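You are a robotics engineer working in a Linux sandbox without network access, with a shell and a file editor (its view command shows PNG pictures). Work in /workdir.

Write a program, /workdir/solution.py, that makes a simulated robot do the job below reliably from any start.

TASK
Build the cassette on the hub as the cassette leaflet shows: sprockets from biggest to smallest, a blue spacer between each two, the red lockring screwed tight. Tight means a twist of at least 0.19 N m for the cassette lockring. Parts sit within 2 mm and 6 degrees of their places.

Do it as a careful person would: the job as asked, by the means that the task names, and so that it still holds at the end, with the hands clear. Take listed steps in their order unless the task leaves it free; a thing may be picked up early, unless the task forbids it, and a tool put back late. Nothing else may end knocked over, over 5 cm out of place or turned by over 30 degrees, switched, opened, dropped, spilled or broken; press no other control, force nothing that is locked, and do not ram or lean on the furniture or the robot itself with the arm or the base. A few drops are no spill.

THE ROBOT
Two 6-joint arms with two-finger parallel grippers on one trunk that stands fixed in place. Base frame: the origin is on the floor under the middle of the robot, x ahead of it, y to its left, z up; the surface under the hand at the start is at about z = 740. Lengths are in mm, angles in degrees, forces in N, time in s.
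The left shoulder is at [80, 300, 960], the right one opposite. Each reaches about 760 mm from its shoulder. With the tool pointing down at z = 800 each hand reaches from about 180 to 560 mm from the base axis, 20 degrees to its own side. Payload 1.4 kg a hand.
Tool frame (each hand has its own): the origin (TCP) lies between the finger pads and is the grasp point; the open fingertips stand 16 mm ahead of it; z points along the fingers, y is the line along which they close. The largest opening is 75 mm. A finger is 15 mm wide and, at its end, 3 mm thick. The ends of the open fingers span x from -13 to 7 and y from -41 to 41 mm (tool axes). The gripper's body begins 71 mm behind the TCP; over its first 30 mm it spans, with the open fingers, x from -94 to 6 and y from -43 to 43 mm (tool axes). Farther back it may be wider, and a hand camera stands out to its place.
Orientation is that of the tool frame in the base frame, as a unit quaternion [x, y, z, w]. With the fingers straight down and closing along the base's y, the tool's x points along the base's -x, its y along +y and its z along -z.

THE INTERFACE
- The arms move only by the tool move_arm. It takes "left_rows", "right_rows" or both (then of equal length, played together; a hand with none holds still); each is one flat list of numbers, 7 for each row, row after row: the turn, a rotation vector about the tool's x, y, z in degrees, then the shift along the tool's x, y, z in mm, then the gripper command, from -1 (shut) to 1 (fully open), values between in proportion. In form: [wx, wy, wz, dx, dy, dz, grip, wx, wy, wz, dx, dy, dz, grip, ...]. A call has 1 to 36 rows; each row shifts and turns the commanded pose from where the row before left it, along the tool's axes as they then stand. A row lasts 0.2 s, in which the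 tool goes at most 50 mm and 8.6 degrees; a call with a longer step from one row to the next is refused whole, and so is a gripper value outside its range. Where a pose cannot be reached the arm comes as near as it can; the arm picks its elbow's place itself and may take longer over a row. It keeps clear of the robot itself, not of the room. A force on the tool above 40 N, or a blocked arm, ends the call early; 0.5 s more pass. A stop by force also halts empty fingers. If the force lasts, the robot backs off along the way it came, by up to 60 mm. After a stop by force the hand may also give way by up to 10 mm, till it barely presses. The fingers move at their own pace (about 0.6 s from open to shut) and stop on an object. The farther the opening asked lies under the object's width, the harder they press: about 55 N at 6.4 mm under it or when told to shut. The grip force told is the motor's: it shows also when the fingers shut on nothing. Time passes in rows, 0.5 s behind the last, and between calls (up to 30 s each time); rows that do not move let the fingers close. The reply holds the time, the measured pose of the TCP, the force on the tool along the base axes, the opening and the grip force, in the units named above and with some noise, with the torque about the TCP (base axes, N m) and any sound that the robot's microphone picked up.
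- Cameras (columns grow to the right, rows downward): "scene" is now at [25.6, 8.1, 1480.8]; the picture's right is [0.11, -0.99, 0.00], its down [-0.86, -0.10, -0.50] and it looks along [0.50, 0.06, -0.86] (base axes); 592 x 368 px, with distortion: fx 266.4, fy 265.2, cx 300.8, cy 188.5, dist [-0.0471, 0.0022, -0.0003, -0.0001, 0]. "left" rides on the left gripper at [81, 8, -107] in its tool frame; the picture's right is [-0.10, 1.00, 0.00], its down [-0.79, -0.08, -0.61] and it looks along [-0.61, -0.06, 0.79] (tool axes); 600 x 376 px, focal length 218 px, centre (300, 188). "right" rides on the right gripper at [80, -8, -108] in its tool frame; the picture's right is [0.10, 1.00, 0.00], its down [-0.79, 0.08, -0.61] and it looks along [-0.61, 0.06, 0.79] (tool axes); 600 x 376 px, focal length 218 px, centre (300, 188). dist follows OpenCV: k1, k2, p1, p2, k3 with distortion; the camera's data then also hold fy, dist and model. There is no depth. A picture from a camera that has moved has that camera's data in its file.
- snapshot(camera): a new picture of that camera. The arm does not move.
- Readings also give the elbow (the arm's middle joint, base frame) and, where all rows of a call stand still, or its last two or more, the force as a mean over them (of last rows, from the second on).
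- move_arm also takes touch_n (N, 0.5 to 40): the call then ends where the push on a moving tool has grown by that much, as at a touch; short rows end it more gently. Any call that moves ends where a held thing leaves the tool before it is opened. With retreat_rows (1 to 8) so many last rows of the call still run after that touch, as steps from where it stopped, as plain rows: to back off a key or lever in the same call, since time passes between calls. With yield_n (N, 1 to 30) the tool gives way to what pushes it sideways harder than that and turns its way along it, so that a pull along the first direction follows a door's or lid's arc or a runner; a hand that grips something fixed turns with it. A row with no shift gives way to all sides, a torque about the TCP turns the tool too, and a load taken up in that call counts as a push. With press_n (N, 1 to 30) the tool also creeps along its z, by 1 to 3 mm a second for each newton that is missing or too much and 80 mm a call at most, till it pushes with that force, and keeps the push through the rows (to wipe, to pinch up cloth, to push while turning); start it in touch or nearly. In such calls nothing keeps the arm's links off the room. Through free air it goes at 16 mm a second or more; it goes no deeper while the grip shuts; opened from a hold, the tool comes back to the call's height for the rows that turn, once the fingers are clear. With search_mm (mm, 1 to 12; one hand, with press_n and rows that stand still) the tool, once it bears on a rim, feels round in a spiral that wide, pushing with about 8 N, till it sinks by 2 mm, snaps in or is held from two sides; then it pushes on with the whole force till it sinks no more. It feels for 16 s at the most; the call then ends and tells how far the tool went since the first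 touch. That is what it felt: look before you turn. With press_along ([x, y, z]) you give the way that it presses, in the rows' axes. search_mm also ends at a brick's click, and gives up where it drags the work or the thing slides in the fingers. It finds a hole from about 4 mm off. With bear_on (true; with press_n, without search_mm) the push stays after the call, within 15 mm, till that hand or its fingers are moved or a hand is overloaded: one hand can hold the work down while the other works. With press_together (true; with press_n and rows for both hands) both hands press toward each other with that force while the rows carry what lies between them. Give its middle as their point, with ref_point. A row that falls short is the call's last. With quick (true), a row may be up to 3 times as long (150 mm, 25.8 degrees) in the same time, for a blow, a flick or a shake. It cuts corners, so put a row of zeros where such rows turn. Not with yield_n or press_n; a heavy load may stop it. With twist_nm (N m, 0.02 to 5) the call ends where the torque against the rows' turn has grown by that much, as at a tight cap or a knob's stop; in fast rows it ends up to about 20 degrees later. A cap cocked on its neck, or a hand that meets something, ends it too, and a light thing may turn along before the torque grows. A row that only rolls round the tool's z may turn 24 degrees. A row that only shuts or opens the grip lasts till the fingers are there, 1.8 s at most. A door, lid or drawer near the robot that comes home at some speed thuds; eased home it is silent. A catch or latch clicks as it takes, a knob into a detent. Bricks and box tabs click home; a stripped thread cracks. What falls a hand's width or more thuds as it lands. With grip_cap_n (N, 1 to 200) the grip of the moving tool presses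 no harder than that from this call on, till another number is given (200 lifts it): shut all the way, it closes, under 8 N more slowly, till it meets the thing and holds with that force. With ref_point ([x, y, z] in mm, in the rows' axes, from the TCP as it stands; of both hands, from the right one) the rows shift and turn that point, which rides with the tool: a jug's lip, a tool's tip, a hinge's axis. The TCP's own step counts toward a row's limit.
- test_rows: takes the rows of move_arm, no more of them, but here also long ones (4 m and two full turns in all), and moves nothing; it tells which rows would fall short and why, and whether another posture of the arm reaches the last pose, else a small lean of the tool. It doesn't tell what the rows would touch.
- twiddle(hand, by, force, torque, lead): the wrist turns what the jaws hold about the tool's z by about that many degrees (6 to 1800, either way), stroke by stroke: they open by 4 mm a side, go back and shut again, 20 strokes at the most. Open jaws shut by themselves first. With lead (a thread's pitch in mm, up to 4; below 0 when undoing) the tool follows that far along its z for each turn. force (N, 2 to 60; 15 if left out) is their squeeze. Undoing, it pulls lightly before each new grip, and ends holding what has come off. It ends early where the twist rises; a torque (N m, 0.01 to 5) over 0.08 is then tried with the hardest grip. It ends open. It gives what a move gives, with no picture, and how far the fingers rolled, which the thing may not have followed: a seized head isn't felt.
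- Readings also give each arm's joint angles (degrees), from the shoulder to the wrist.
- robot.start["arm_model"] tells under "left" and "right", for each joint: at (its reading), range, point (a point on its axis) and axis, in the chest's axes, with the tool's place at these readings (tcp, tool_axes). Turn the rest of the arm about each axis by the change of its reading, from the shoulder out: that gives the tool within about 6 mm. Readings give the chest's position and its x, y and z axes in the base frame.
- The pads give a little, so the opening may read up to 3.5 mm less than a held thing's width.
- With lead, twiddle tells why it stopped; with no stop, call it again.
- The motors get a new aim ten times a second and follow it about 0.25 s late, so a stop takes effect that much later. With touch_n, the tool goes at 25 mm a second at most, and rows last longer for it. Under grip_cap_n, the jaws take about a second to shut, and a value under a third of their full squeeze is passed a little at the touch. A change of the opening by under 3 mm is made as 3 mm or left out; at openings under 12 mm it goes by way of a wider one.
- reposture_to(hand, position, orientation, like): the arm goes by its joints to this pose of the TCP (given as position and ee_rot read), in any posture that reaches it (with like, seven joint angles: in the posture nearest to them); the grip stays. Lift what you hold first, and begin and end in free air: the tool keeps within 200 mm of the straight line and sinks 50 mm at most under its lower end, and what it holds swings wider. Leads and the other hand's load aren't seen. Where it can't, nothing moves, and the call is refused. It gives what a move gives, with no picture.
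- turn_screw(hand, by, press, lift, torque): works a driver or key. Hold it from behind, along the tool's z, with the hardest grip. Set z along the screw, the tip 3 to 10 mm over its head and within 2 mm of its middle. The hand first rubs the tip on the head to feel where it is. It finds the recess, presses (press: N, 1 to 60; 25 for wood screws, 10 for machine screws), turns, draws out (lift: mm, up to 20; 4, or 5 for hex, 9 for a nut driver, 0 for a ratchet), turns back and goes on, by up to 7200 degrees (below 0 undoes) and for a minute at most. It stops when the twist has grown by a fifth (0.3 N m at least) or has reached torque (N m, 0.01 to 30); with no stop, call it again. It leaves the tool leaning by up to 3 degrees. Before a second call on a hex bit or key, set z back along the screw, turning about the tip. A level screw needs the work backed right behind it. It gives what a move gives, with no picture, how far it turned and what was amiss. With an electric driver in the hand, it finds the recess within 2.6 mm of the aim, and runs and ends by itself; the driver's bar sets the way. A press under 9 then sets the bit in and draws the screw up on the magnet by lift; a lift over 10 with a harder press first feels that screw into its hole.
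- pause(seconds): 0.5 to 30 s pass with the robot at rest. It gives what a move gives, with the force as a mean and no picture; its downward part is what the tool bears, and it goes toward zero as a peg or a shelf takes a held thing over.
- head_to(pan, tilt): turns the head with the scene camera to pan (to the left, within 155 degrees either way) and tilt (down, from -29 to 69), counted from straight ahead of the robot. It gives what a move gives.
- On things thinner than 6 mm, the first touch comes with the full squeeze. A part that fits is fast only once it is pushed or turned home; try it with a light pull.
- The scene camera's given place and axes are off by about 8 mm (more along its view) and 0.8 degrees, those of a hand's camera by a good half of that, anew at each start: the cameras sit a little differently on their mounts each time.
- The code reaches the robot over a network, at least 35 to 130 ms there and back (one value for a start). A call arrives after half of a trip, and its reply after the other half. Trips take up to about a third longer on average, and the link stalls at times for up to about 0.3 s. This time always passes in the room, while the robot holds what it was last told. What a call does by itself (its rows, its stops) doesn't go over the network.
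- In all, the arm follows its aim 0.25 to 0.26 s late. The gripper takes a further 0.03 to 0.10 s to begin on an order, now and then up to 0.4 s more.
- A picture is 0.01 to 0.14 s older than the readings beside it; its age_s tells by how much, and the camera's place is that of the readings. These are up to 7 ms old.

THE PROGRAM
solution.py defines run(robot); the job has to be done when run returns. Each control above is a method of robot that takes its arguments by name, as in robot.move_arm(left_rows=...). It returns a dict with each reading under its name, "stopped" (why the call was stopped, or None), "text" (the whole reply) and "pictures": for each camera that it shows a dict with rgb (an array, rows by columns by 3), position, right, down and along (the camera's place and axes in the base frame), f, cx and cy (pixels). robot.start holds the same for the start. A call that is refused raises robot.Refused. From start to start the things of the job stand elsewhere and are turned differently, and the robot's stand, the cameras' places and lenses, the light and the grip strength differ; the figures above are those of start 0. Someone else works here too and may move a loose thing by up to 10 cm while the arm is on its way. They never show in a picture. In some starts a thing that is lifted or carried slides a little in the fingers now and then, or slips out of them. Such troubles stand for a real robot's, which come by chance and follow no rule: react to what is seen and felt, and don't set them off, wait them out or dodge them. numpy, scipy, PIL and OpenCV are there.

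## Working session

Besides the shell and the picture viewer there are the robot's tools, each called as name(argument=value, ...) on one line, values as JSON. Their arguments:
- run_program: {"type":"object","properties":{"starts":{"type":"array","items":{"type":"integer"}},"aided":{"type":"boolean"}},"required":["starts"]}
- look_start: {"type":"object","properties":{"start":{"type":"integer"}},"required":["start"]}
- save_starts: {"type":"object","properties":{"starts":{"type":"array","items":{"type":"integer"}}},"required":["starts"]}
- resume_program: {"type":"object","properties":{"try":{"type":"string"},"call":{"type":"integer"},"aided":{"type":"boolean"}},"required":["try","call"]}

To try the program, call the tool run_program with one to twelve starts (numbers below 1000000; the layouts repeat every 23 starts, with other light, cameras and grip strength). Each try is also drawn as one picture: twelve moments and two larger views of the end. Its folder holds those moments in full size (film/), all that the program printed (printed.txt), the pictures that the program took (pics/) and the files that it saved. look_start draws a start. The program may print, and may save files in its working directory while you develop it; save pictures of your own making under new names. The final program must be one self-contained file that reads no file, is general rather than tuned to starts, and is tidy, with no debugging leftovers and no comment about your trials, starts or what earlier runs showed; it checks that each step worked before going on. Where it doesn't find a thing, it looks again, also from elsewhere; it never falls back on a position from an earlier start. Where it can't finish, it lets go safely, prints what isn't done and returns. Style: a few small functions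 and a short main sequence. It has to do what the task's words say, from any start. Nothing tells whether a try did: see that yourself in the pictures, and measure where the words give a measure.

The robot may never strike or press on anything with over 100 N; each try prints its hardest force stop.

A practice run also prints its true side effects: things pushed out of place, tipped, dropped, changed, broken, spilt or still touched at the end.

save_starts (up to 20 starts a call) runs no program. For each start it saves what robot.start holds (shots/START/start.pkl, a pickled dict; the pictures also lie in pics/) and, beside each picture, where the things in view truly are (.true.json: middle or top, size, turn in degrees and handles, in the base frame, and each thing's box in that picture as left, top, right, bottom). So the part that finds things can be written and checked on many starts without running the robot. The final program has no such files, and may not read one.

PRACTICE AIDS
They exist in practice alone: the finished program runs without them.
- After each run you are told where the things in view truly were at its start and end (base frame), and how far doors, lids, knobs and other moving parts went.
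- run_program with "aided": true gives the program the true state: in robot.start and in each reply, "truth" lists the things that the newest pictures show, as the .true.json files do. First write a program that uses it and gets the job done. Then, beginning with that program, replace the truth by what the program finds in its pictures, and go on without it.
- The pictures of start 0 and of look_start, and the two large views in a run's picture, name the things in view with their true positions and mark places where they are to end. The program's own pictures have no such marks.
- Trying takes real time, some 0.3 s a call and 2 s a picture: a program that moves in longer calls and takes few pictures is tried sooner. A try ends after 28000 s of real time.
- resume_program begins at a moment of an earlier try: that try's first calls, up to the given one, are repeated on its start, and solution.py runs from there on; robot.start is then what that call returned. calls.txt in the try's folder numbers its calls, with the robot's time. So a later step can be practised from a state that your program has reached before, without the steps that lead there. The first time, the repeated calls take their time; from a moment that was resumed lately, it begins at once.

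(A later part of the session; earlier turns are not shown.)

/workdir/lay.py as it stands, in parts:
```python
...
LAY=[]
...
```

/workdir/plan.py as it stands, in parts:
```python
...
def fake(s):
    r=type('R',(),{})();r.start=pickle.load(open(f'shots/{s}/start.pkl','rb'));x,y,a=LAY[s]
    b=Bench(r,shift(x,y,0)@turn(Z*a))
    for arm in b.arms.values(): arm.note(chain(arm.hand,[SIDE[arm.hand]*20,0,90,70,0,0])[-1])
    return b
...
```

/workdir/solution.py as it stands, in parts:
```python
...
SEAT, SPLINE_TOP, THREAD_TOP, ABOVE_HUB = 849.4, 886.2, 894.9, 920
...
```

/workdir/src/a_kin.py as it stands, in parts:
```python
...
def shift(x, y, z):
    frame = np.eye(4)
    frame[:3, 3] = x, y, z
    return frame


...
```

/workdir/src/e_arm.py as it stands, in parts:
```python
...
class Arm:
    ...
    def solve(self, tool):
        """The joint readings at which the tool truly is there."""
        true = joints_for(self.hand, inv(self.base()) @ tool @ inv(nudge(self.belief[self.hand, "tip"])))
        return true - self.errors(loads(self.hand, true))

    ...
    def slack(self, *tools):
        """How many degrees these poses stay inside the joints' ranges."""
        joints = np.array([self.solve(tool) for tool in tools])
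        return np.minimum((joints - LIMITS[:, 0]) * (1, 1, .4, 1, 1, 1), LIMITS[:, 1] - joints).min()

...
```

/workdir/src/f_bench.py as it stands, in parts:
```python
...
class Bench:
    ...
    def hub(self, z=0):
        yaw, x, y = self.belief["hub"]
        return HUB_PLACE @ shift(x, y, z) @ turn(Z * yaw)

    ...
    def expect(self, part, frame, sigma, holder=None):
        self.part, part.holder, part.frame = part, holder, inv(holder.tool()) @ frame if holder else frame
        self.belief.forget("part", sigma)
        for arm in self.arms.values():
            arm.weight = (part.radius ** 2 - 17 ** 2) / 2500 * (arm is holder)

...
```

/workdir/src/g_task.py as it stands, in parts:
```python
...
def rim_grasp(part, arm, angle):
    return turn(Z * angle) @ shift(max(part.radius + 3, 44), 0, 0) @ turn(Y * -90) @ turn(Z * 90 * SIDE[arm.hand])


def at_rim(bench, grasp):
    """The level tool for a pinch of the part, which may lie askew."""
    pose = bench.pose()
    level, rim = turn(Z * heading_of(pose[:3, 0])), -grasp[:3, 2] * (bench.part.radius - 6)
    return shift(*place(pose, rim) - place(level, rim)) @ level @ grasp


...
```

```bash
cd /workdir && cat src/g_*
```

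```text
# ---------------------------------------------------------------- the steps

def survey(robot):
    """Find the board, and learn from a few views of it where the cameras and the hands truly are."""
    board, match = find_board(robot.start["pictures"]["scene"])
    bench = Bench(robot, board)
    for hand, arm in bench.arms.items():
        side, pictures, stations = SIDE[hand], [robot.start["pictures"][hand]], []
        for x, y, z, swing, tilt in (-200, 300, 950, 0, 15), (-170, 200, 900, -45, 15), (-160, 300, 850, 25, 25):
            bench.travel(arm, bench.facing(arm, np.array([x, MAT[1] + side * y, z]), tilt, side * swing))
            pictures.append(arm.snapshot())
        if not arm.find_mount(pictures):
            raise Trouble(f"the {hand} camera doesn't show its fingers")
        for picture in pictures[1:]:
            arm.note(camera_frame(picture) @ inv(arm.given_mount))
            bench.look(arm, picture)
    return bench


def straddle(heading, tilt, depth, middle=(2, 0, 12)):
    """The tool with its fingers on both sides of a lying part, their tips this deep under its middle."""
    grasp = pointing((0, 0, 0), heading, tilt) @ inv(shift(*middle))
    return shift(0, 0, depth_of(grasp) - depth) @ grasp


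def depth_of(grasp):
    return -place(grasp, np.array([6, 0, 16]))[2]


def stands(frame):
    return abs(frame[2, 2]) < .5


def pinched(grasp):
    return abs(grasp[2, 1]) > .8


def grasps(part):
    """Ways to hold a part by its edges, as (cost, tool frame in the part's frame).

    A sprocket that is too wide for the fingers is held between its bore and its rim.
    Where there is no room under a part, upright fingers still get hold of its edges."""
    if stands(part.frame):
        styles = [(abs(tilt - 24) / 2 + lean ** 2 / 15, tilt, lean, part.depth) for tilt, lean in product((20, 26, 32, 36), range(0, 21, 5))]
    else:
        styles = [(abs(tilt - 12) / 2 + 5 * (part.depth - depth), tilt, 0, depth) for tilt in range(5, 46, 5) for depth in {part.depth, 3 + 4 * part.wide}]
        styles += [(40 + 3 * tilt, tilt, 0, part.half) for tilt in range(0, 31, 5)]
    for (cost, tilt, lean, depth), angle in product(styles, range(0, 360, 10)):
        if not part.wide:
            yield cost, straddle(angle, tilt, depth)
        for side in (1, -1) * part.wide:
            inner = turn(Z * (angle - 90 * side)) @ shift(0, side * 14, 0) @ turn(X * -side * lean)
            yield cost, inner @ straddle(0, tilt, depth, (-min(7.5, tilt / 2), 0, 0)) @ shift(0, side * part.width / 2, 0)


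def strain(arm, *tools):
    """A cost for how near these poses bring the arm to its limits."""
    slack = arm.slack(*tools) if arm.slack(tools[-1]) > 2 else 0
    return abs(arm.solve(tools[0])) @ (.05, 0, 0, 0, .05, .1) - 1.5 * min(slack, 12) if slack > 2 else np.inf


def crowding(free):
    """A cost for how little room there is, by a test of whether a margin is free."""
    return 60 / (sum(map(free, (2, 5, 10, 15))) + .01) ** 1.5


def placements(bench, arm, grasp):
    """Ways to hold the part over the hub, its notches over the ribs, as (cost, frame on the hub's axis)."""
    lowest = THREAD_TOP if bench.part.wide and not pinched(grasp) else bench.stack_top()
    for angle, droop in product(range(30, 390, 40 if bench.part.teeth else 20), (1, 2, 3, 4) if pinched(grasp) else (0,)):
        frame = turn(Z * angle) @ turn(np.cross(Z, grasp[:3, 2]) * droop)
        tools = [bench.hub(z) @ frame @ grasp for z in (ABOVE_HUB, lowest)]
        yield droop ** 2 / 2 + strain(arm, *tools, tools[1] @ shift(0, 0, -30 * pinched(grasp))), frame


def approach(bench, grasp):
    """The poses on the way to a grasp of the part; a shallow one ends just above it."""
    pose, depth = bench.pose(), depth_of(grasp)
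    heights = depth + 15, depth + 4, 3.5 * (depth < bench.part.half + .1)
    return [shift(0, 0, lift) @ pose @ shift(0, 0, height) @ grasp for lift, height in zip((15, 0, 0), heights)]


def ways_to_take(bench):
    options = []
    for (cost, grasp), arm in product(grasps(bench.part), bench.arms.values()):
        tools = approach(bench, grasp)
        cost += strain(arm, *tools) + max(0, (MAT[1] - tools[0][1, 3]) * SIDE[arm.hand]) / 20
        if cost < np.inf:
            cost += 15 * sum(norm(difference(tool, tools[-1])) < 15 for tool in bench.part.tried)
            options.append((cost, arm, grasp, tools))
    options.sort(key=lambda option: option[0])
    for cost, arm, grasp, tools in islice((option for option in options if bench.clear(option[1], option[3][-1], 2, True)), 80):
        cost += min(cost for cost, _ in placements(bench, arm, grasp))
        yield cost + crowding(lambda margin: all(bench.clear(arm, tool, margin, True) for tool in tools)), (arm, grasp)


def see_part(bench, arm):
    if not bench.see(arm):
        raise Trouble("it is not where it should be")


def take(bench):
    part = bench.part
    arm, grasp = best(ways_to_take(bench))
    log('  plan', arm.hand, np.degrees(np.arcsin(grasp[2, :2])), 'depth %.1f' % depth_of(grasp), arm.solve(bench.pose() @ grasp))
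    part.tried.append(approach(bench, grasp)[-1])
    bench.park(arm.other)
    arm.asked = part.opening
    bench.travel(arm, approach(bench, grasp)[0])
    for stage, tolerance in (1, 2.5), (2, 1.2), (2, 1.5):
        see_part(bench, arm)
        arm.settle(approach(bench, grasp)[stage], tolerance)
    if depth_of(grasp) < part.half + .1:
        arm.follow([arm.bearing(bench.pose() @ grasp, -push) for push in (0, 0, 1, 3, 5)], free=False)
        arm.weight = -5
        log('   pressed', difference(bench.pose() @ grasp, arm.tool()))
    arm.grip(0)
    if abs(arm.opening - part.width) > 8:
        raise Trouble("the fingers missed it")
    held = inv(arm.tool()) @ bench.pose()
    held[1, 3] = inv(grasp)[1, 3]
    bench.expect(part, arm.tool() @ held, SLIP + (0, 0, 4 * part.wide, 0, part.wide, 0), arm)
    lift_out(arm, stands(bench.pose()))
    see_part(bench, arm)


def lift_out(arm, slotted):
    """Lift the held part. A sprocket jams in its slot if the hand lags behind it, so the hand goes ahead."""
    start = arm.tool()
    for ahead in slotted, 2 * slotted:
        arm.follow([arm.solve(shift(ahead * (2 + z / 5), 0, z) @ start) for z in range(0, 33, 4)], free=False)
        log('   lifted', (arm.tool() - start)[:3, 3], arm.opening)
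        if arm.tool()[2, 3] > start[2, 3] + 20:
            return
        arm.glide(start, free=False)
    arm.let_go(14)
    raise Trouble("it is stuck")


def on_hub(bench):
    """How far the part is from the hub's axis, and how high."""
    x, y, z = (inv(bench.hub()) @ bench.pose())[:3, 3]
    return np.hypot(x, y), z


def rim_grasp(part, arm, angle):
    return turn(Z * angle) @ shift(max(part.radius + 3, 44), 0, 0) @ turn(Y * -90) @ turn(Z * 90 * SIDE[arm.hand])


def at_rim(bench, grasp):
    """The level tool for a pinch of the part, which may lie askew."""
    pose = bench.pose()
    level, rim = turn(Z * heading_of(pose[:3, 0])), -grasp[:3, 2] * (bench.part.radius - 6)
    return shift(*place(pose, rim) - place(level, rim)) @ level @ grasp


def pinches(bench, arms):
    for arm, angle in product(arms, range(0, 360, 3)):
        grasp = rim_grasp(bench.part, arm, angle)
        tool = at_rim(bench, grasp)
        cost = strain(arm, tool, tool @ shift(0, 0, -45))
        if cost < np.inf and not bench.solid(place(tool, hand_points(24)), 2, [arm.other] * (len(arms) == 1)).any():
            yield cost / 2 + min(cost for cost, _ in placements(bench, arm, grasp)), (arm, grasp)


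def pinch(bench):
    """Take a wide sprocket by its faces, from the other hand or from the top of the hub."""
    part, giver = bench.part, bench.part.holder
    arm, grasp = best(pinches(bench, [giver.other] if giver else bench.arms.values()))
    log('  plan', arm.hand, arm.solve(at_rim(bench, grasp)))
    if not giver:
        bench.park(arm)
        bench.watch(arm.other, bench.hub(SPLINE_TOP)[:3, 3])
    arm.asked = 24
    bench.travel(arm, at_rim(bench, grasp) @ shift(0, 0, -45))
    for back, tolerance in (20, 2.5), (0, 1.5):
        bench.look(arm)
        arm.settle(at_rim(bench, grasp) @ shift(0, 0, -back), tolerance)
    bench.look(arm)
    arm.grip(0)
    if not .5 < arm.opening < 4:
        raise Trouble("the fingers missed its rim")
    see_part(bench, arm.other)
    bench.expect(part, bench.pose(), [3, 3, 3, 2, 2, 2], arm)
    if giver:
        giver.grip(part.opening)
        giver.lift(30)
        bench.watch(giver, bench.hub(SPLINE_TOP)[:3, 3])


def carry(bench):
    """Bring the part over the hub, leaving room at a wide sprocket's rim for the other hand."""
    part, arm = bench.part, bench.part.holder
    grasp = inv(bench.pose()) @ arm.tool()
    taker = place(rim_grasp(part, arm.other, -90 * SIDE[arm.hand]), hand_points(24))

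    def nearness(frame):
        return crowding(lambda margin: not in_hand(place(inv(frame @ grasp), taker), arm.opening, 8 + 2 * margin).any())

    frame = best((cost + (nearness(frame) if part.wide else 0), frame) for cost, frame in placements(bench, arm, grasp))
    bench.travel(arm, bench.hub(ABOVE_HUB) @ frame @ grasp)
    see_part(bench, arm)


def thread_on(bench, watcher, rest, sink):
    """Lower the held part over the hub, feeling round for the way in. Tells whether it sank past its resting height."""
    arm = bench.part.holder
    frame = best(placements(bench, arm, inv(bench.pose()) @ arm.tool()))
    at = lambda z, twist=0: bench.hub(z) @ turn(Z * twist) @ frame @ inv(bench.pose()) @ arm.tool()
    see_part(bench, watcher)
    arm.settle(at(max(THREAD_TOP, rest) + 7), 1.5)
    see_part(bench, watcher)
    for attempt, reach in enumerate((2, 2.5, 3.5, 4.5)):
        arm.settle(at(rest + 4), 1)
        see_part(bench, watcher)
        arm.settle(at(rest + 3.5), 1.2)
        path = [arm.solve(at(z)) for z in (rest + 2, rest + 1, rest)]
        for t in np.linspace(0, 1, int(6 + 4 * reach)):
            size = reach * np.sin(np.pi * t ** 1.5)
            path.append(arm.bearing(shift(*polar(size, (400 + 150 * reach) * t)) @ at(rest - .5, size * np.sin(9 * t)), -.7 - t ** 3))
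        arm.follow(path + [arm.bearing(at(rest - 2), -2.5)], free=False)
        log('   spiral')
        bench.see(watcher)
        offset, z = on_hub(bench)
        if z < rest - 3.5 or z < rest - sink and offset < 2:
            log('   force', arm.reply[arm.hand + '_gripper_force'], 'attempts', attempt + 1)
            return True
    return False


def slide_down(arm, drop):
    down = shift(0, 0, -drop) @ arm.tool()
    for push in range(4):
        if arm.tool()[2, 3] > down[2, 3] + 1.5:
            arm.follow([arm.bearing(tool, -.5 * push) for tool in between(arm.tool(), down, 3 if push else 7)], free=False)
            log('   down', (arm.tool() - down)[:3, 3])


def put_on(bench):
    part, arm = bench.part, bench.part.holder
    watcher = arm.other if part.wide else arm
    rest, seat = bench.rest(), bench.stack_top() + part.half
    if thread_on(bench, watcher, rest, min(3, .3 + .22 * (rest - seat))) and part is not bench.waiting[-1]:
        slide_down(arm, (arm.tool()[2, 3] if part.wide else on_hub(bench)[1]) - seat - (5.5 if bench.stack else 3))
    bench.expect(part, bench.hub(max(seat, rest - 4) if part is bench.waiting[-1] else seat) @ turn(Z * heading_of((inv(bench.hub()) @ bench.pose())[:, 0])), [3, 3, 3, 1, 1, 2])
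    arm.let_go(4 if part.wide else 12)
    if part.wide:
        arm.glide(arm.tool() @ shift(0, 0, -42), 5, free=False)
    arm.lift(20 if part.wide else 930 - arm.tool()[2, 3])
    see_part(bench, watcher)
    if not threaded(bench):
        raise Trouble("it has not gone onto the hub")


def threaded(bench):
    offset, z = on_hub(bench)
    return not bench.part.holder and offset < 2 and bench.stack_top() - 1 < z < bench.rest() - 1


def press_home(bench):
    """See that the part lies on the stack; push it down with both fingertips while it doesn't."""
    part = bench.part
    seat = bench.stack_top() + part.half
    for push in 0, 4, 8:
        if push:
            normal, span = bench.pose()[:3, 2], min(62, 2 * part.radius - 10) if part.teeth else 39
            tools = [(arm, bench.hub(seat) @ straddle(angle, tilt, -part.half, (6, 0, 16)))
                     for arm, angle, tilt in product(bench.arms.values(), range(0, 360, 10), range(10, 41, 10))]
            arm, tool = best((strain(arm, shift(0, 0, ABOVE_HUB - seat) @ tool, tool) - 200 * abs(normal @ tool[:3, 1]), (arm, tool)) for arm, tool in tools)
            bench.park(arm.other)
            arm.asked = span
            bench.travel(arm, shift(0, 0, ABOVE_HUB - seat) @ tool)
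            for z in THREAD_TOP, on_hub(bench)[1] + 6:
                bench.look(arm)
                arm.settle(shift(0, 0, z - seat) @ tool)
            arm.follow([arm.solve(frame) for frame in between(arm.tool(), tool, 8)] + [arm.bearing(tool, -push)], free=False)
            arm.lift(930 - arm.tool()[2, 3])
            bench.expect(part, bench.hub(seat) @ turn(Z * heading_of((inv(bench.hub()) @ bench.pose())[:, 0])), [3, 3, 3, 1, 1, 2])
            see_part(bench, arm)
        if abs(on_hub(bench)[1] - seat) < 1.3 and norm(bench.pose()[:2, 2]) < np.radians(4):
            log('   SEATED %.2f' % (on_hub(bench)[1] - seat))
            return
    raise Trouble("it doesn't slide down to its place")


def screw_tight(bench):
    """Turn the lockring, stroke by stroke, till the twist stands well above what the free turning showed."""
    part, z, twists = bench.part, on_hub(bench)[1], [.14] * 5
    ahead = lambda arm: heading_of(bench.hub()[:3, 3] - arm.shoulder[:3, 3])
    at = lambda arm, angle, lift=0: shift(*bench.hub()[:2, 3], z + lift) @ straddle(ahead(arm) + angle, 22, min(5, z - SPLINE_TOP - .8))
    sweep = lambda arm: [angle for angle in range(80, -81, -8) if arm.slack(at(arm, angle, 3)) > 2]
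    arm = best((norm(difference(arm.tool(), at(arm, 0))) / 50 - len(sweep(arm)), arm) for arm in bench.arms.values() if sweep(arm))
    bench.park(arm.other)
    arm.asked, angle = 54, 0
    bench.travel(arm, at(arm, angle, 20))
    for _ in range(14):
        angles = sweep(arm)
        arm.follow([arm.solve(at(arm, a, 3)) for a in np.linspace(angle, angles[0], len(angles))])
        bench.see(arm)
        z, angle = on_hub(bench)[1], angles[0]
        arm.settle(at(arm, angle))
        arm.grip(0, 40)
        if abs(arm.opening - part.width) > 5:
            raise Trouble("the fingers missed it")
        tight = lambda: min(twists[-2:]) > np.median(twists) + .32
        while angle > angles[-1] and not tight():
            start, angle = angle, max(angles[-1], angle - (4 if max(twists[-2:]) > np.median(twists) + .1 else 24))
            arm.follow([arm.bearing(at(arm, a), -.5) for a in np.arange(angle, start, 6)[::-1]], free=False)
            twists.append(arm.reply[arm.hand + "_ft_torque"][2])
            log('   turn', angle, (arm.tool() - at(arm, angle))[:3, 3], arm.reply[arm.hand + '_ft_torque'], arm.reply[arm.hand + '_contact_force'], arm.opening)
        arm.let_go(13)
        if tight():
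            arm.lift(35)
            see_part(bench, arm)
            if on_hub(bench)[1] > bench.stack_top() + part.half + 3.2:
                raise Trouble("it is tight before it is down")
            return
    raise Trouble("it doesn't get tight")


# ---------------------------------------------------------------- finding a lost part

def lying_places(bench, arm, picture):
    """Frames at which something round and of the part's size seems to lie."""
    part = bench.part
    view = View(dict(picture, rgb=cv2.GaussianBlur(picture["rgb"], (0, 0), 2 if part.teeth else .5)))
    outline = (ring_model(part.radius - 5, 16.8, 0, ANY) if part.teeth else part.model[part.model[:, 7] != ANY])[::2]
    grid = np.array(list(product(range(-380, 130, 5), range(-680, 450, 5), (745, 765))), float)
    grid = grid[view.inside[view.index(view.pixel(place(inv(arm.camera()), grid)))]]
    pixels, ahead = (view.pixel(place(inv(arm.camera()), grid[:, None] + outline[:, :3] + step * outline[:, 3:6])) for step in (0, .1))
    scores = view.agreement(pixels, -1j * np.exp(1j * np.angle(ahead - pixels)), int(outline[0, 7]), 1.5)
    scores = (scores * view.inside[view.index(pixels)]).mean(1)
    for other in bench.waiting[1:]:
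        scores[norm(grid - other.frame[:3, 3], axis=1) < 30] = -1
    for _ in range(6 * bool(len(grid))):
        spot = grid[scores.argmax()]
        scores[norm(grid - spot, axis=1) < 35] = -1
        yield shift(*spot)


def best_sighting(bench, arm, frames, view):
    """The share of the part's edges that the best fit near any of these frames finds, and its frame."""
    part, sightings = bench.part, []
    for frame, angle in product(frames, range(0, 360 if part.teeth else 1, 40)):
        frame = frame @ turn(Z * angle)
        fit = view.fit(bench.visible(arm, part.model, frame), inv(arm.camera()) @ frame, np.diag([8, 8, 10, 4, 4, 6]) ** 2)
        frame = frame @ nudge(fit.nudge)
        if all(norm((frame - other.frame)[:3, 3]) > 20 for other in bench.waiting[1:]):
            sightings.append((fit.share, frame))
    return max(sightings, key=lambda sighting: sighting[0], default=(0, None))


def look_at(bench, point):
    arm = bench.arms["left" if point[1] > MAT[1] else "right"]
    bench.park(arm.other)
    arm.asked = 75
    bench.watch(arm, point)
    return arm, arm.snapshot()


def locate(bench):
    """Search for the part on the hub, in its place on the board, and wherever it may have fallen."""
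    part, seat = bench.part, bench.stack_top() + bench.part.half
    last = bench.pose()
    bench.expect(part, np.eye(4), NUDGED)
    spots = [(*last[:2, 3], SPLINE_TOP if norm((last - bench.hub())[:2, 3]) < 90 else 830), (*bench.hub()[:2, 3], SPLINE_TOP)]
    spots += [(x, MAT[1] + y, 860) for x in (-60, -260) for y in (100, -100, 350, -350)]
    for spot in spots:
        arm, picture = look_at(bench, np.array(spot))
        view = bench.look(arm, picture)
        frames = [last, part.home] + [bench.hub(z) @ turn(Z * 30) for z in np.linspace(seat, bench.rest() + 2, 4)]
        share, frame = best_sighting(bench, arm, frames + list(lying_places(bench, arm, picture)), view)
        log('  sighting', share, frame[:3, 3], np.degrees(frame[:2, 2]))
        if share > .33:
            arm, picture = look_at(bench, frame[:3, 3] + (0, -20 * SIDE[arm.hand], 0))
            share, frame = best_sighting(bench, arm, [frame], bench.look(arm, picture))
            log('  FOUND' if share > .38 else '  not', share, frame[:3, 3], np.degrees(frame[:2, 2]))
            if share > .38:
                return bench.expect(part, frame, NUDGED)
    raise Trouble("it is nowhere to be seen")


def withdraw(bench, arm):
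    """Open a hand that is near things, and draw it back along its fingers."""
    if arm.asked == 0:
        arm.let_go(14)
    if not bench.clear(arm, arm.tool(), 30):
        arm.glide(arm.tool() @ shift(0, 0, -40), free=False)
        arm.lift(15)


def set_down(bench):
    """Lower the held part onto what is under it, and let it go."""
    arm = bench.part.holder
    drop = next(drop for drop in range(0, 1000, 2) if not bench.clear(arm, shift(0, 0, -drop - 2) @ arm.tool(), 1))
    arm.lift(-drop)
    bench.expect(bench.part, bench.pose(), NUDGED)
    withdraw(bench, arm)


def free_hands(bench):
    """Draw back each hand that doesn't hold the part any more."""
    part = bench.part
    if part.holder and (part.holder.asked or part.holder.opening < .5):
        bench.expect(part, bench.pose(), NUDGED)
    for arm in bench.arms.values():
        if arm is not part.holder:
            withdraw(bench, arm)


# ---------------------------------------------------------------- the job

def fit_part(bench):
    """Bring the part in work from wherever it is to its place."""
    part = bench.part
    if not threaded(bench):
        if not part.holder and not (part.wide and on_hub(bench)[0] < 15):
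            take(bench)
        if part.holder and not pinched(inv(part.frame)):
            carry(bench)
        if part.wide and not (part.holder and pinched(inv(part.frame))):
            pinch(bench)
        put_on(bench)
    (screw_tight if part is bench.waiting[-1] else press_home)(bench)


def regroup(bench, attempt):
    free_hands(bench)
    if bench.part.holder and attempt % 2 == 0:
        set_down(bench)
    if not bench.part.holder:
        locate(bench)


def step(bench):
    part = bench.waiting[0]
    bench.expect(part, part.home, [2, 2, 4, .5, 2, 1] if part.wide else [.5, .5, 3, 2, 2, .3])
    persist(bench)


def persist(bench, first=0):
    for attempt in range(first, 7):
        try:
            if attempt:
                regroup(bench, attempt)
            fit_part(bench)
            return bench.stack_up()
        except Trouble as trouble:
            report(bench, trouble)
    raise Trouble(f"the {bench.part.name} could not be fitted")


def main(bench):
    while bench.waiting:
        step(bench)
    for arm in bench.arms.values():
        bench.park(arm)
    log('DONE')


def run(robot):
    main(survey(robot))
```

```bash
cd /workdir && cat src/z_* plan.py sm.py lg.sh res.py ed.py; cat lay.py
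```

```text
_STATE=None
import pickle,time as _time,traceback
np.set_printoptions(precision=1,suppress=True,linewidth=200)
_L=open('log.txt','w');_S=dict(n=0,t=0,calls=0,items=[],t0=_time.time())
def log(*a): print(f"[{_S['calls']}|{_S['t']:.0f}]",*[' '.join(str(x).split()) for x in a],file=_L,flush=True)
def _wrap(obj,name,fn):
    old=obj[name] if isinstance(obj,dict) else getattr(obj,name);new=lambda *a,**k:fn(old,*a,**k)
    obj.__setitem__(name,new) if isinstance(obj,dict) else setattr(obj,name,new)
def _bm(old,self,view,model,frame_of,enough):
    f0=frame_of();fit=old(self,view,model,frame_of,enough);_S['fit']=fit;_S['items'].append((view.n,np.float32(model),f0,f0@nudge(fit.nudge),fit.share,fit.share>=enough));return fit
_wrap(Belief,'match',_bm)
def _vi(old,self,p): old(self,p);self.n=p.get('n',-1)
_wrap(View,'__init__',_vi)
def _m(old,self,arm,view,model,frame_of,enough):
    t0=arm.tool();ok=old(self,arm,view,model,frame_of,enough);f=_S['fit'];w='%.2f'%f.share+('' if ok else ' FAIL')
    if model is BOARD: _S['line']=[f'pic{view.n}',arm.hand[0],'board',w,(arm.tool()-t0)[:3,3]]
    elif model is self.hub_model: log(*_S['line'],'hub',w,self.belief['hub'])
    else:
        p=inv(self.hub())@self.pose();near=norm(p[:2,3])<30;p=p if near else self.pose()
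        log('   part',w,'nudge',f.nudge,'ONHUB' if near else 'at',p[:3,3],'tilt',np.degrees(p[:2,2]),'phase %.1f'%((heading_of(p[:3,0])-10)%40-20),*(['inhand',(inv(self.part.holder.tool())@self.pose())[:3,3],self.belief['part'][:3]] if self.part.holder else []))
    return ok
_wrap(Bench,'match',_m)
def _st(old,self,tool,*a,**k):
    c=_S['calls'];r=old(self,tool,*a,**k)
    if _S['calls']>c: log('  settle',self.hand[0],_S['calls']-c,(self.tool()-tool)[:3,3])
    return r
_wrap(Arm,'settle',_st)
def _gr(old,self,*a,**k): r=old(self,*a,**k);log('  grip',a,'->',self.opening,self.reply[self.hand+'_gripper_force'],'q',self.joints.round());return r
_wrap(Arm,'grip',_gr)
_TRACE=[]
def _se(old,self,aims,**k):
    try: return old(self,aims,**k)
    finally:
        r=self.reply;h=self.hand
        _TRACE.append(dict(call=_S['calls'],t=_S['t'],hand=h,cmd=joints_for(h,aims[-1]),q=self.joints.copy(),raw=r[h+'_joint angles'],f=r[h+'_contact_force'],m=r[h+'_ft_torque'],w=r[h+'_gripper_width'],g=r[h+'_gripper_force'],tool=self.tool(),rows=len(aims),opt=k,text=r['text']))
_wrap(Arm,'send',_se)
class _Robot:
    def __init__(s,r): s.r=r;s.start=r.start;s.Refused=r.Refused
    def __getattr__(s,name):
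        def call(**k):
            r=getattr(s.r,name)(**k);_S['calls']+=1;_S['t']=r.get('time',_S['t'])
            if r.get('truth'): _S['truth']=r['truth']
            for p in r.get('pictures',{}).values(): p['n']=_S['calls'];cv2.imwrite(f"p{p['n']:04d}.png",p['rgb'][:,:,::-1])
            odd=[l for l in r['text'].split('\n') if not l.startswith(('time','left_','right_','chest','head pan','left joints allow','right joints allow'))]
            if name!='snapshot' and(odd or r['stopped']): log('  !!',name,odd)
            return r
        return call
def _save(bench):
    rb=[a.robot for a in bench.arms.values()]
    for a in bench.arms.values(): a.robot=None;a.reply=dict(getattr(a,'reply',{}))
    r0=getattr(bench,'robot',None);bench.robot=None
    class P(pickle.Pickler):
        def persistent_id(s,o): return o.__name__ if isinstance(o,type) and globals().get(o.__name__) is o and o.__module__==Bench.__module__ else None
    P(open(f"state{_S['calls']}.pkl",'wb')).dump(bench);bench.robot=r0
    for a,r in zip(bench.arms.values(),rb): a.robot=r
def _load(robot):
    import base64,io,zlib
    class U(pickle.Unpickler):
        def persistent_load(s,n): return globals()[n]
    b=U(io.BytesIO(zlib.decompress(base64.b64decode(_STATE)))).load();b.robot=robot;_S['calls']=_CALL
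    for a in b.arms.values(): a.robot=robot
    for h,(c,q,w) in _SYNC.items(): a=b.arms[h];a.command=chain(h,c)[-1];a.note(chain(h,q)[-1]);a.opening=w
    return b
def _step(name):
    def f(old,bench,*a,**k): log('==',name,bench.waiting[0].name);bench.args=a;_save(bench);return old(bench,*a,**k)
    if name in globals(): _wrap(globals(),name,f)
for _n in('step','carry','pinch','put_on','screw_tight','regroup'): _step(_n)
_run=run
def _start(robot): return next((s for s,p in _STARTS.items() if norm(np.subtract(p,robot.start['right_position']+robot.start['left_position']))<1),None)
def report(b,e): log('TROUBLE',b.part.name,[(f.name,f.lineno) for f in traceback.extract_tb(e.__traceback__) if f.name not in('<lambda>','f','_se','_st','_gr')][1:],repr(e))
def _run(robot):
    b=survey(robot);_MODES.get(_start(robot),_MODES.get('all',main))(b)
def run(robot):
    try: _run(_Robot(robot)) if not _STATE else _RESUME(_load(_Robot(robot)))
    except Exception as e: log('EXC',[(f.name,f.lineno) for f in traceback.extract_tb(e.__traceback__)[-5:]],repr(e))
    finally: log('END real',round(_time.time()-_S['t0']),'cpu',round(_time.process_time()));pickle.dump(_S['items'],open('fits.pkl','wb'));pickle.dump(_TRACE,open('trace.pkl','wb'))
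_STARTS={0: [295.2, -413.5, 992.7, 338.8, 296.4, 995.5], 1: [289.6, -422.0, 991.5, 272.9, 191.8, 1027.7], 2: [264.5, -458.9, 1023.7, 289.8, 162.3, 995.4], 3: [296.4, -410.5, 992.5, 300.6, 259.0, 1016.5], 4: [282.0, -433.9, 990.9, 274.9, 191.0, 1032.9], 5: [289.7, -424.4, 1018.9, 283.3, 174.3, 994.7], 6: [272.6, -450.0, 992.9, 298.5, 152.2, 994.6], 7: [268.2, -459.9, 993.4, 259.3, 93.3, 1028.6], 8: [293.9, -412.8, 992.9, 320.0, 225.0, 994.3], 9: [296.7, -410.8, 990.9, 281.1, 177.6, 995.2], 10: [282.8, -435.2, 992.1, 289.9, 162.9, 995.1], 11: [298.4, -402.3, 992.4, 328.6, 255.5, 995.8], 12: [289.0, -426.9, 992.6, 289.7, 169.1, 995.4], 13: [304.0, -386.3, 993.0, 309.0, 245.5, 995.3], 14: [288.9, -427.1, 993.0, 291.2, 161.3, 995.1], 15: [297.4, -407.5, 1013.0, 281.6, 177.2, 995.3], 16: [303.2, -391.6, 993.2, 295.9, 260.7, 995.1]}
_MODES={}
from dev import *
import dev;dev.log=lambda *a:None
def fake(s):
    r=type('R',(),{})();r.start=pickle.load(open(f'shots/{s}/start.pkl','rb'));x,y,a=LAY[s]
    b=Bench(r,shift(x,y,0)@turn(Z*a))
    for arm in b.arms.values(): arm.note(chain(arm.hand,[SIDE[arm.hand]*20,0,90,70,0,0])[-1])
    return b
if __name__=='__main__':
  out=[]
  def fo(self,path,**k):
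      d=abs(np.diff([self.joints,*path],axis=0)).max();self.note(chain(self.hand,in_range(path[-1]))[-1]);self.opening=self.asked or (1.6 if self.opening==24 or self.opening<2 else b.part.width)
      if d>14: out.append('JUMP%d'%d)
  Arm.follow=fo;Bench.see=Bench.look=lambda *a:True
  def lg(*a):
      if 'travel' in a[0]: out.append(f'{a[1]}{a[3]}')
      if 'plan' in a[0]: out.append('t%.0fl%.0f'%tuple(abs(a[2]))+a[3][0]+a[3][6:] if len(a)>3 else 'J5=%.0f'%a[2][4])
  dev.log=lg
  for s in map(int,sys.argv[1:]):
    b=fake(s);t=time.time();out=[]
    while b.waiting:
        p=b.waiting[0];b.expect(p,p.frame,np.ones(6));out.append('| '+(str(p.teeth) if p.teeth else p.name[0]))
        try:
            take(b);carry(b)
            if p.wide:
                pinch(b);tk=p.holder;g=inv(b.pose())@tk.tool();f=best(placements(b,tk,g));T=b.hub(b.stack_top())@f@g;out.append('dr%.0fk%.0f'%(np.degrees(np.arccos(f[2,2])),tk.slack(T)));tk.glide(shift(0,0,26)@T@shift(0,0,-42))
        except Trouble as e: out.append(f'!!{e}')
        b.expect(p,b.hub(b.stack_top()+1),SLIP);b.stack_up()
    print(s,' '.join(out),round(time.time()-t))
# sm.py RUN : one line per start
import sys,glob,re
for d in sorted(glob.glob(f'runs/{sys.argv[1]}_start*'),key=lambda d:int(d.split('start')[1])):
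    o=[];tr=[]
    for l in open(d+'/log.txt'):
        c=l[1:l.index('|')]
        if '== step' in l: n=l.split('step ')[1].strip();o.append(n[:2] if 'tooth' in n else n[0]+n[-1])
        elif 'attempts' in l and l.split()[-1]!='1': o[-1]+='x'+l.split()[-1]
        elif 'TROUBLE' in l or 'EXC' in l: o+=o==[] and [''] or [];o[-1]+='!';tr.append('    '+re.sub(r"[(),']|Trouble|-tooth sprocket|TROUBLE ",'',l.strip())[:190])
        elif 'FOUND' in l: tr.append('    '+l.strip()[:150])
        elif 'DONE' in l: o.append('DONE')
        elif 'END' in l: o.append(l.strip())
    print(d.split('start')[1]+':',' '.join(o));[print(t) for t in tr]
# lg.sh RUN START fromcall tocall [all]
awk -F'[][|]' -v a=$3 -v b=$4 '$2>=a&&$2<=b' runs/$1_start$2/log.txt | { [ -n "$5" ] && cat || grep -v 'board 0.[2-9][0-9] \['; } | sed 's/nudge \[[^]]*\] //; s/^\[\([0-9]*\)|[0-9]*\]/\1/; s/np.float64//; s/\[ /[/g; s/ \]/]/g' | cut -c1-160
# res.py RUNDIR CALL 'expr using b' [extra.py] : build solution.py for resume_program
import sys,zlib,base64,os,glob,pickle,re
d,c=sys.argv[1],int(sys.argv[2]);n=max(k for k in(int(re.findall(r'state(\d+)',f)[0]) for f in glob.glob(d+'/state*.pkl')) if k<=c)
T={e['hand']:(e['cmd'].tolist(),e['q'].tolist(),e['w']) for e in pickle.load(open(d+'/trace.pkl','rb')) if n<e['call']<=c}
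os.system('sh mk.sh');s=base64.b64encode(zlib.compress(open(f'{d}/state{n}.pkl','rb').read()))
open('solution.py','a').write(f'\n_STATE={s!r}\n_CALL={c}\n_SYNC={T}\n_RESUME=lambda b:{sys.argv[3]}\n'+''.join(open(f).read() for f in sys.argv[4:]))
def sub(f,*pairs):
    s=open(f).read()
    for a,b in zip(pairs[::2],pairs[1::2]):
        assert a in s,a
        s=s.replace(a,b)
    open(f,'w').write(s)
def cut(f,a,b,new):
    s=open(f).read();i=s.index(a);j=s.index(b,i+1) if b else len(s);open(f,'w').write(s[:i]+new+s[j:])
import json,numpy as np
LAY=[]
for s in range(17):
    T={}
    for c in ['scene','left','right']:
        for t in json.load(open(f'shots/{s}/pics/000_{c}.true.json'))['things']: T[(t['name'],tuple(t['centre']))]=t
    S=np.array([k[1][:2] for k,t in T.items() if t['tilt']==90]); u=np.linalg.svd(S-S.mean(0))[2][0]; y=u*np.sign(u[1]); x=np.array([y[1],-y[0]])
    a=np.array([k[1][:2] for k in T if 'twenty-eight' in k[0]][0]); LAY.append((a[0],a[1],np.degrees(np.arctan2(x[1],x[0]))))
```

View /workdir/start0/pics/000_scene.png

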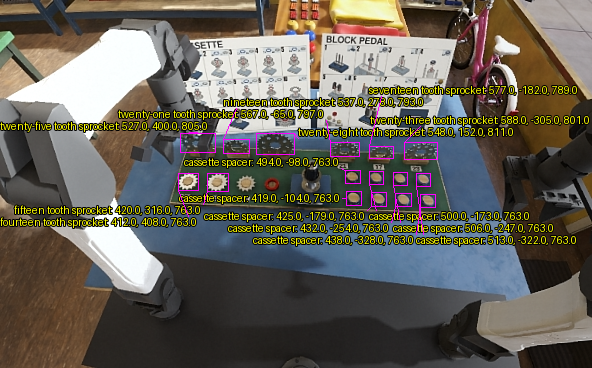

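```bash
cd /workdir && cat dev.py; python3 -c "
from lay import *
for i,l in enumerate(LAY): print(i,np.round(l,1))"; ls runs | tail -15; sed -n 1,200p old/src_022/g_task.py | grep -n "def " ; python3 sm.py 022 | cut -c1-200
```

```text
import glob,pickle,time,sys
exec(''.join(open(f).read() for f in sorted(glob.glob('src/[a-y]_*.py'))))
np.set_printoptions(precision=2,suppress=True,linewidth=200)
exec(open('lay.py').read())
def show(v,items,s=2,box=None,gamma=.7):
    im=cv2.resize((255*(v.rgb[:,:,::-1].clip(0,255)/255.)**gamma).astype(np.uint8),None,fx=s,fy=s,interpolation=cv2.INTER_CUBIC)
    for k,(m,f) in enumerate(items):
        u,n,_,t=v.project(m,f)
        if len(u)==0: continue
        o,g=v.nearest_edges(u,n,t,1.5);w=g/(1+(o/.6)**2)**2
        for u,w in zip((u+.5+.5j)*s-.5-.5j,w): cv2.circle(im,(int(round(u.real*8)),int(round(u.imag*8))),8,[(0,255,255),(255,255,0),(0,255,0)][k%3] if w>.4 else (0,0,255),-1,cv2.LINE_AA,3)
    if box is not None: im=np.pad(im,((400*s,)*2,(400*s,)*2,(0,0)))[(box[1]+400)*s:(box[3]+400)*s,(box[0]+400)*s:(box[2]+400)*s]
    return im[::-1,::-1].copy()
def sheet(ims,cols,name='v/a.png'):
    ims=list(ims)+[0*ims[0]]*(-len(ims)%cols);cv2.imwrite(name,np.vstack([np.hstack(ims[i:i+cols]) for i in range(0,len(ims),cols)]))
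0 [548. 152.   5.]
1 [559.  131.    2.5]
2 [588.   33.   -6.9]
3 [593.  160.   -3.1]
4 [558.  98.  -2.]
5 [585.  125.   -3.6]
6 [554.   53.   -6.4]
7 [603.   51.    5.3]
8 [551.  152.    5.1]
9 [585.  165.    3.2]
10 [565.   98.   -1.6]
11 [5.92e+02 1.81e+02 4.00e-01]
12 [584.  121.   -1.7]
13 [522.  201.    6.8]
14 [570.  111.   -4.8]
15 [571.  168.    3.6]
16 [579.  206.    2.4]
020_start2
020_start7
021_start13
022_start0
022_start1
022_start10
022_start13
022_start2
022_start3
022_start4
022_start5
022_start6
022_start7
022_start8
022_start9
5:def survey(robot):
22:def best(options):
30:def straddle(heading, tilt, depth):
36:def grasps(part):
50:def strain(arm, *tools):
56:def crowding(bench, arm, tools, opening):
62:def placements(bench, arm, grasp, droop=np.eye(4)):
69:def approach(bench, grasp):
75:def ways_to_take(bench):
91:def take(bench):
113:def see_held(bench, watcher):
122:def on_hub(bench):
126:def pinches(bench, arm):
136:def hand_over(bench):
142:    def nearness(frame):
169:def watch(bench, arm):
174:def thread_on(bench, watcher, frame, rest, seat):
0: 28 s1 25x3 s2x2 23 s3 21 s4 19x3 s5 17 s6x2 15 s7! 14! s8! 13! lg DONE [1079|1527] END real 7801 cpu 142
    [632|935] spacer 7 [step 948 put_on 891 thread_on 875] "it doesnt go onto the hub"
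    [725|1057] 14 [step 948 put_on 891 thread_on 875] "it doesnt go onto the hub"
    [832|1190] spacer 8 [step 948 put_on 891 thread_on 875] "it doesnt go onto the hub"
    [927|1315] 13 [step 948 put_on 891 thread_on 875] "it doesnt go onto the hub"
1: 28 s1 25 s2 23 s3 21! s4x2 19! s5! 17! s6! [341|556] END real 819 cpu 72
    [242|382] 21 [step 947 hand_over 821 travel 666 follow 488 send 479] the right arm stopped: stopped in row 8 right hand: the held thing left the tool; the commanded pose is now the measured 
    [298|468] 19 [step 947 hand_over 821 travel 666 follow 488 send 479] the left arm stopped: stopped in row 9 left hand: the held thing left the tool; the commanded pose is now the measured on
    [309|491] spacer 5 [step 946 take 774] it is not where it was
    [320|516] 17 [step 946 take 774] it is not where it was
    [331|540] spacer 6 [step 946 take 774] it is not where it was
2: 28 s1 25 s2 23 s3x3 21 s4x3 19! s5! 17! s6! 15! [528|811] END real 1537 cpu 86
    [367|576] 19 [step 947 hand_over 821 travel 666 follow 488 send 479] the left arm stopped: stopped in row 10 left hand: the held thing left the tool; the commanded pose is now the measured o
    [378|599] spacer 5 [step 946 take 774] it is not where it was
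    [405|642] 17 [step 947 hand_over 821 travel 666 follow 488 send 479] the right arm stopped: stopped in row 13 right hand: the held thing left the tool; the commanded pose is now the measured
    [507|773] spacer 6 [step 948 put_on 891 thread_on 875] "it doesnt go onto the hub"
    [518|795] 15 [step 946 take 774] it is not where it was
3: 28 s1 25x2 s2 23 s3 21 s4 19 s5x2 17 s6 15! s7 14! s8! 13! lgx3 DONE [876|1310] END real 6115 cpu 132
    [505|777] 15 [step 948 put_on 904] it has not slid down to its place
    [570|874] 14 [step 948 put_on 904] it has not slid down to its place
    [654|989] spacer 8 [step 948 put_on 891 thread_on 875] "it doesnt go onto the hub"
    [729|1096] 13 [step 948 put_on 891 thread_on 875] "it doesnt go onto the hub"
4: 28 s1 25x2 s2 23 s3 21! s4 19 s5 17 s6 15x2 s7 14x2 s8x6 13! lg DONE [818|1212] END real 4146 cpu 124
    [238|394] 21 [step 947 hand_over 821 travel 666 follow 488 send 479] the left arm stopped: stopped in row 10 left hand: the held thing left the tool; the commanded pose is now the measured o
    [675|1011] 13 [step 948 put_on 891 thread_on 875] "it doesnt go onto the hub"
5: 28 s1 25 s2x2 23 s3x2 21! s4 19 s5 17! s6 15 s7 14 s8 13 lg DONE [703|1011] END real 2950 cpu 112
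    [242|380] 21 [step 946 take 771 travel 667] the left hand has no free way
    [375|572] 17 [step 946 take 784 see_held 793] it is not in the fingers
6: 28 s1 25 s2 23 s3 21!! [236|388] END real 718 cpu 49
    [233|384] 21 [step 946 take 771 travel 666 follow 488 send 479] the left arm stopped: out of reach
    [236|388] EXC [run 1049 _run 1035 _skipping 1046 park 674 travel 667] the left hand has no free way
7: 28 s1 25 s2 23 s3 21 s4 19x2 s5 17 s6 15x2 s7 14x3 s8 13x2 lg! [661|1018] END real 2271 cpu 118
    [651|1001] lockring [step 946 take 784 see_held 793] it is not in the fingers
8: 28 s1 25x2 s2! 23! s3! 21! s4! [311|525] END real 862 cpu 59
    [162|270] spacer 2 [step 948 put_on 891 thread_on 870 see_held 793] it is not in the fingers
    [213|355] 23 [step 948 put_on 904] it has not slid down to its place
    [241|408] spacer 3 [step 948 put_on 891 thread_on 870 see_held 793] it is not in the fingers
    [263|449] 21 [step 947 hand_over 821 travel 666 follow 488 send 479] the right arm stopped: stopped in row 13 right hand: the held thing left the tool; the commanded pose is now the measured
    [301|506] spacer 4 [step 948 put_on 904] it has not slid down to its place
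9: 28 s1 25 s2 23 s3 21 s4 19 s5 17 s6 15 s7 14 s8 13! lg DONE [758|1138] END real 3526 cpu 119
    [613|940] 13 [step 948 put_on 891 thread_on 875] "it doesnt go onto the hub"
10: 28 s1 25 s2 23 s3 21! s4 19 s5 17 s6 15x2 s7! 14! s8! 13! [838|1244] END real 5451 cpu 122
    [238|394] 21 [step 946 take 784 see_held 793] it is not in the fingers
    [527|828] spacer 7 [step 948 put_on 891 thread_on 875] "it doesnt go onto the hub"
    [625|957] 14 [step 948 put_on 891 thread_on 875] "it doesnt go onto the hub"
    [728|1086] spacer 8 [step 948 put_on 891 thread_on 875] "it doesnt go onto the hub"
    [828|1226] 13 [step 948 put_on 891 thread_on 875] "it doesnt go onto the hub"
13: 28 s1 25! s2x2 23 s3 21 s4x3 19 s5 17 s6 15 s7 14 s8 13! lgx2 DONE [832|1162] END real 4065 cpu 126
    [99|168] 25 [step 947 hand_over 826 travel 666 follow 488 send 479] the right arm stopped: stopped in row 13 left hand: the held thing left the tool; the commanded pose is now the measured o
    [668|951] 13 [step 948 put_on 891 thread_on 875] "it doesnt go onto the hub"
```

```bash
cd /workdir && cat > t.py <<'E'
from plan import *
for s in (13,6,0,2):
    b=fake(s);p=b.waiting[4];b.expect(p,b.hub(ABOVE_HUB),np.ones(6))
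    for arm in b.arms.values():
        rows=[]
        for angle in range(0,360,6):
            g=rim_grasp(p,arm,angle);t=at_rim(b,g)
            sl=[arm.slack(t),arm.slack(t@shift(0,0,-30)),arm.slack(t@shift(0,0,-45)),arm.slack(shift(0,0,-65)@t),arm.slack(shift(0,0,-65)@t@shift(0,0,-30))]
            rows.append((min(sl[:2]),angle,np.round(sl,1),arm.solve(t).round(),arm.solve(t@shift(0,0,-45)).round()))
        rows.sort(key=lambda r:-r[0])
        print(s,arm.hand);[print('   ',*r[1:]) for r in rows[:3]]
E
python3 t.py; sed -n 120,175p old/src_022/g_task.py
```

```text
13 left
    96 [  2.3   1.3   0.9  -8.9 -10.1] [ -1.  41. 121. -72. -76. -90.] [  7.  40. 123. -73. -84. -90.]
    90 [ 5.6  1.  -1.4 -4.  -4.6] [ -1.  43. 115. -68. -82. -90.] [  6.  42. 116. -68. -89. -90.]
    102 [ -1.8  -3.5  -4.1 -13.9 -15.9] [ -1.  39. 127. -76. -70. -90.] [  7.  38. 130. -78. -78. -90.]
13 right
    264 [16.2 14.5 12.5  7.7  5.8] [ 21.  49.  99. -58.  70.  90.] [ 15.  47. 103. -60.  76.  90.]
    258 [12.3 10.1  9.2  3.1  0.6] [ 22.  46. 106. -62.  63.  90.] [ 16.  44. 111. -65.  69.  90.]
    270 [12.   8.3  6.3 12.   8.3] [ 21.  52.  92. -54.  76.  90.] [ 15.  51.  95. -55.  82.  90.]
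6 left
    96 [15.3 11.4  9.3  6.7  5.1] [-18.  48. 101. -59. -73. -90.] [-12.  47. 104. -61. -79. -90.]
    102 [11.4  9.5  8.7  2.1 -0.1] [-18.  46. 107. -63. -66. -90.] [-12.  44. 111. -66. -72. -90.]
    90 [9.2 5.3 3.4 9.2 5.3] [-18.  51.  94. -55. -79. -90.] [-12.  50.  96. -56. -85. -90.]
6 right
    270 [ 7.7  4.5  2.2 -2.3 -3.2] [  5.  44. 113. -66.  79.  90.] [ -2.  43. 115. -68.  86.  90.]
    264 [ 3.7  2.4  1.9 -7.1 -8.7] [  5.  41. 119. -70.  73.  90.] [ -2.  41. 122. -72.  80.  90.]
    276 [   3.2   -1.1 -140.     2.4   -1.1] [  5.  46. 107. -63.  85.  90.] [  -2.   67.   57. -214.   89.  -90.]
0 left
    96 [ 7.8  6.4  5.8 -2.2 -3.9] [ -8.  44. 113. -66. -71. -90.] [ -1.  43. 116. -68. -78. -90.]
    90 [10.3  6.1  3.9  2.5  1.5] [ -7.  46. 106. -62. -78. -90.] [ -1.  45. 108. -64. -84. -90.]
    102 [ 3.9  1.9  1.  -6.9 -9.4] [ -8.  42. 119. -70. -65. -90.] [ -1.  40. 123. -73. -72. -90.]
0 right
    258 [12.2 10.4  9.7  3.   0.9] [ 15.  46. 106. -62.  68.  90.] [  9.  45. 110. -65.  74.  90.]
    264 [13.6  9.7  7.6  7.6  6.2] [ 15.  49.  99. -58.  74.  90.] [  9.  48. 102. -60.  80.  90.]
    252 [ 8.3  6.   5.  -1.6 -4.3] [ 16.  44. 112. -66.  61.  90.] [ 10.  42. 117. -69.  67.  90.]
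2 left
    102 [18.2 16.2 15.3 10.   7.7] [-19.  50.  96. -56. -66. -90.] [-14.  48. 101. -59. -71. -90.]
    96 [15.8 12.1 10.3 14.7 12.1] [-19.  53.  89. -52. -72. -90.] [-13.  52.  92. -54. -78. -90.]
    108 [14.3 11.8 10.7  5.5  2.5] [-20.  48. 102. -60. -59. -90.] [-14.  45. 108. -64. -64. -90.]
2 right
    264 [ 8.8  7.7  5.9 -1.  -2.3] [  2.  44. 111. -65.  75.  90.] [ -5.  43. 114. -67.  82.  90.]
    258 [ 4.9  3.2  2.5 -5.7 -7.7] [  2.  42. 117. -69.  69.  90.] [ -5.  41. 121. -72.  76.  90.]
    270 [6.6 2.3 0.2 3.7 2.3] [  2.  47. 105. -61.  81.  90.] [ -5.  46. 106. -62.  88.  90.]


def on_hub(bench):
    return (inv(bench.hub()) @ bench.pose())[:3, 3]


def pinches(bench, arm):
    """Ways to pinch a wide sprocket over the hub by its faces, as (cost, (its droop, the tool's frame))."""
    for heading, angle in product(range(60, 121, 3), (1, 2, 3, 4)):
        side = turn(Z * heading * SIDE[arm.hand])
        droop = turn(side[:3, 1] * -angle)
        tool = droop @ side @ shift(max(bench.part.radius + 3, 44), 0, 0) @ turn(Y * -90) @ turn(Z * 90 * SIDE[arm.hand])
        tools = [bench.hub(z) @ tool @ shift(0, 0, -back) for z in (ABOVE_HUB, bench.stack_top()) for back in (0, 30)]
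        yield angle ** 2 / 2 + strain(arm, *tools), (droop, tool)


def hand_over(bench):
    """Pass a wide sprocket to the other hand, which leaves its bore free. Gives its frame on the hub's axis."""
    part, giver = bench.part, bench.part.holder
    taker, grasp = bench.other(giver), inv(bench.pose()) @ giver.tool()
    droop, pinch = best(pinches(bench, taker))

    def nearness(frame):
        points = place(inv(frame @ grasp) @ pinch, hand_points(24))
        return 100 / (sum(not in_hand(points, giver.opening, margin).any() for margin in range(10, 40, 5)) + .01)

    frame = best((cost + nearness(frame), frame) for cost, frame in placements(bench, giver, grasp, droop))
    bench.travel(giver, bench.hub(ABOVE_HUB) @ frame @ grasp)
    see_held(bench, giver)
    at = lambda back: bench.pose() @ inv(frame) @ pinch @ shift(0, 0, -back)
    log('  plan', giver.joints, taker.solve(at(0)), 'near', nearness(frame))
    taker.asked = 24
    bench.travel(taker, at(45))
    for back, tolerance in (20, 2.5), (0, 1.5):
        bench.look(taker)
        taker.settle(at(back), tolerance)
    see_held(bench, giver)
    bench.look(taker)
    taker.grip(0)
    if not .5 < taker.opening < 4:
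        raise Trouble("the other hand missed it")
    see_held(bench, giver)
    bench.expect(part, bench.pose(), [3, 3, 3, 2, 2, 2], taker)
    giver.grip(part.opening)
    giver.glide(shift(0, 0, 30) @ giver.tool(), free=False)
    watch(bench, giver)
    return frame


def watch(bench, arm):
    poses = (bench.facing(arm, bench.hub(960)[:3, 3], tilt, SIDE[arm.hand] * -20) @ shift(40, 0, -15) for tilt in range(10, 60, 5))
    bench.travel(arm, next(pose for pose in poses if arm.slack(pose) > 3))


def thread_on(bench, watcher, frame, rest, seat):
    """Lower the held part past the height where it would rest on the hub, feeling round for the way in.
```

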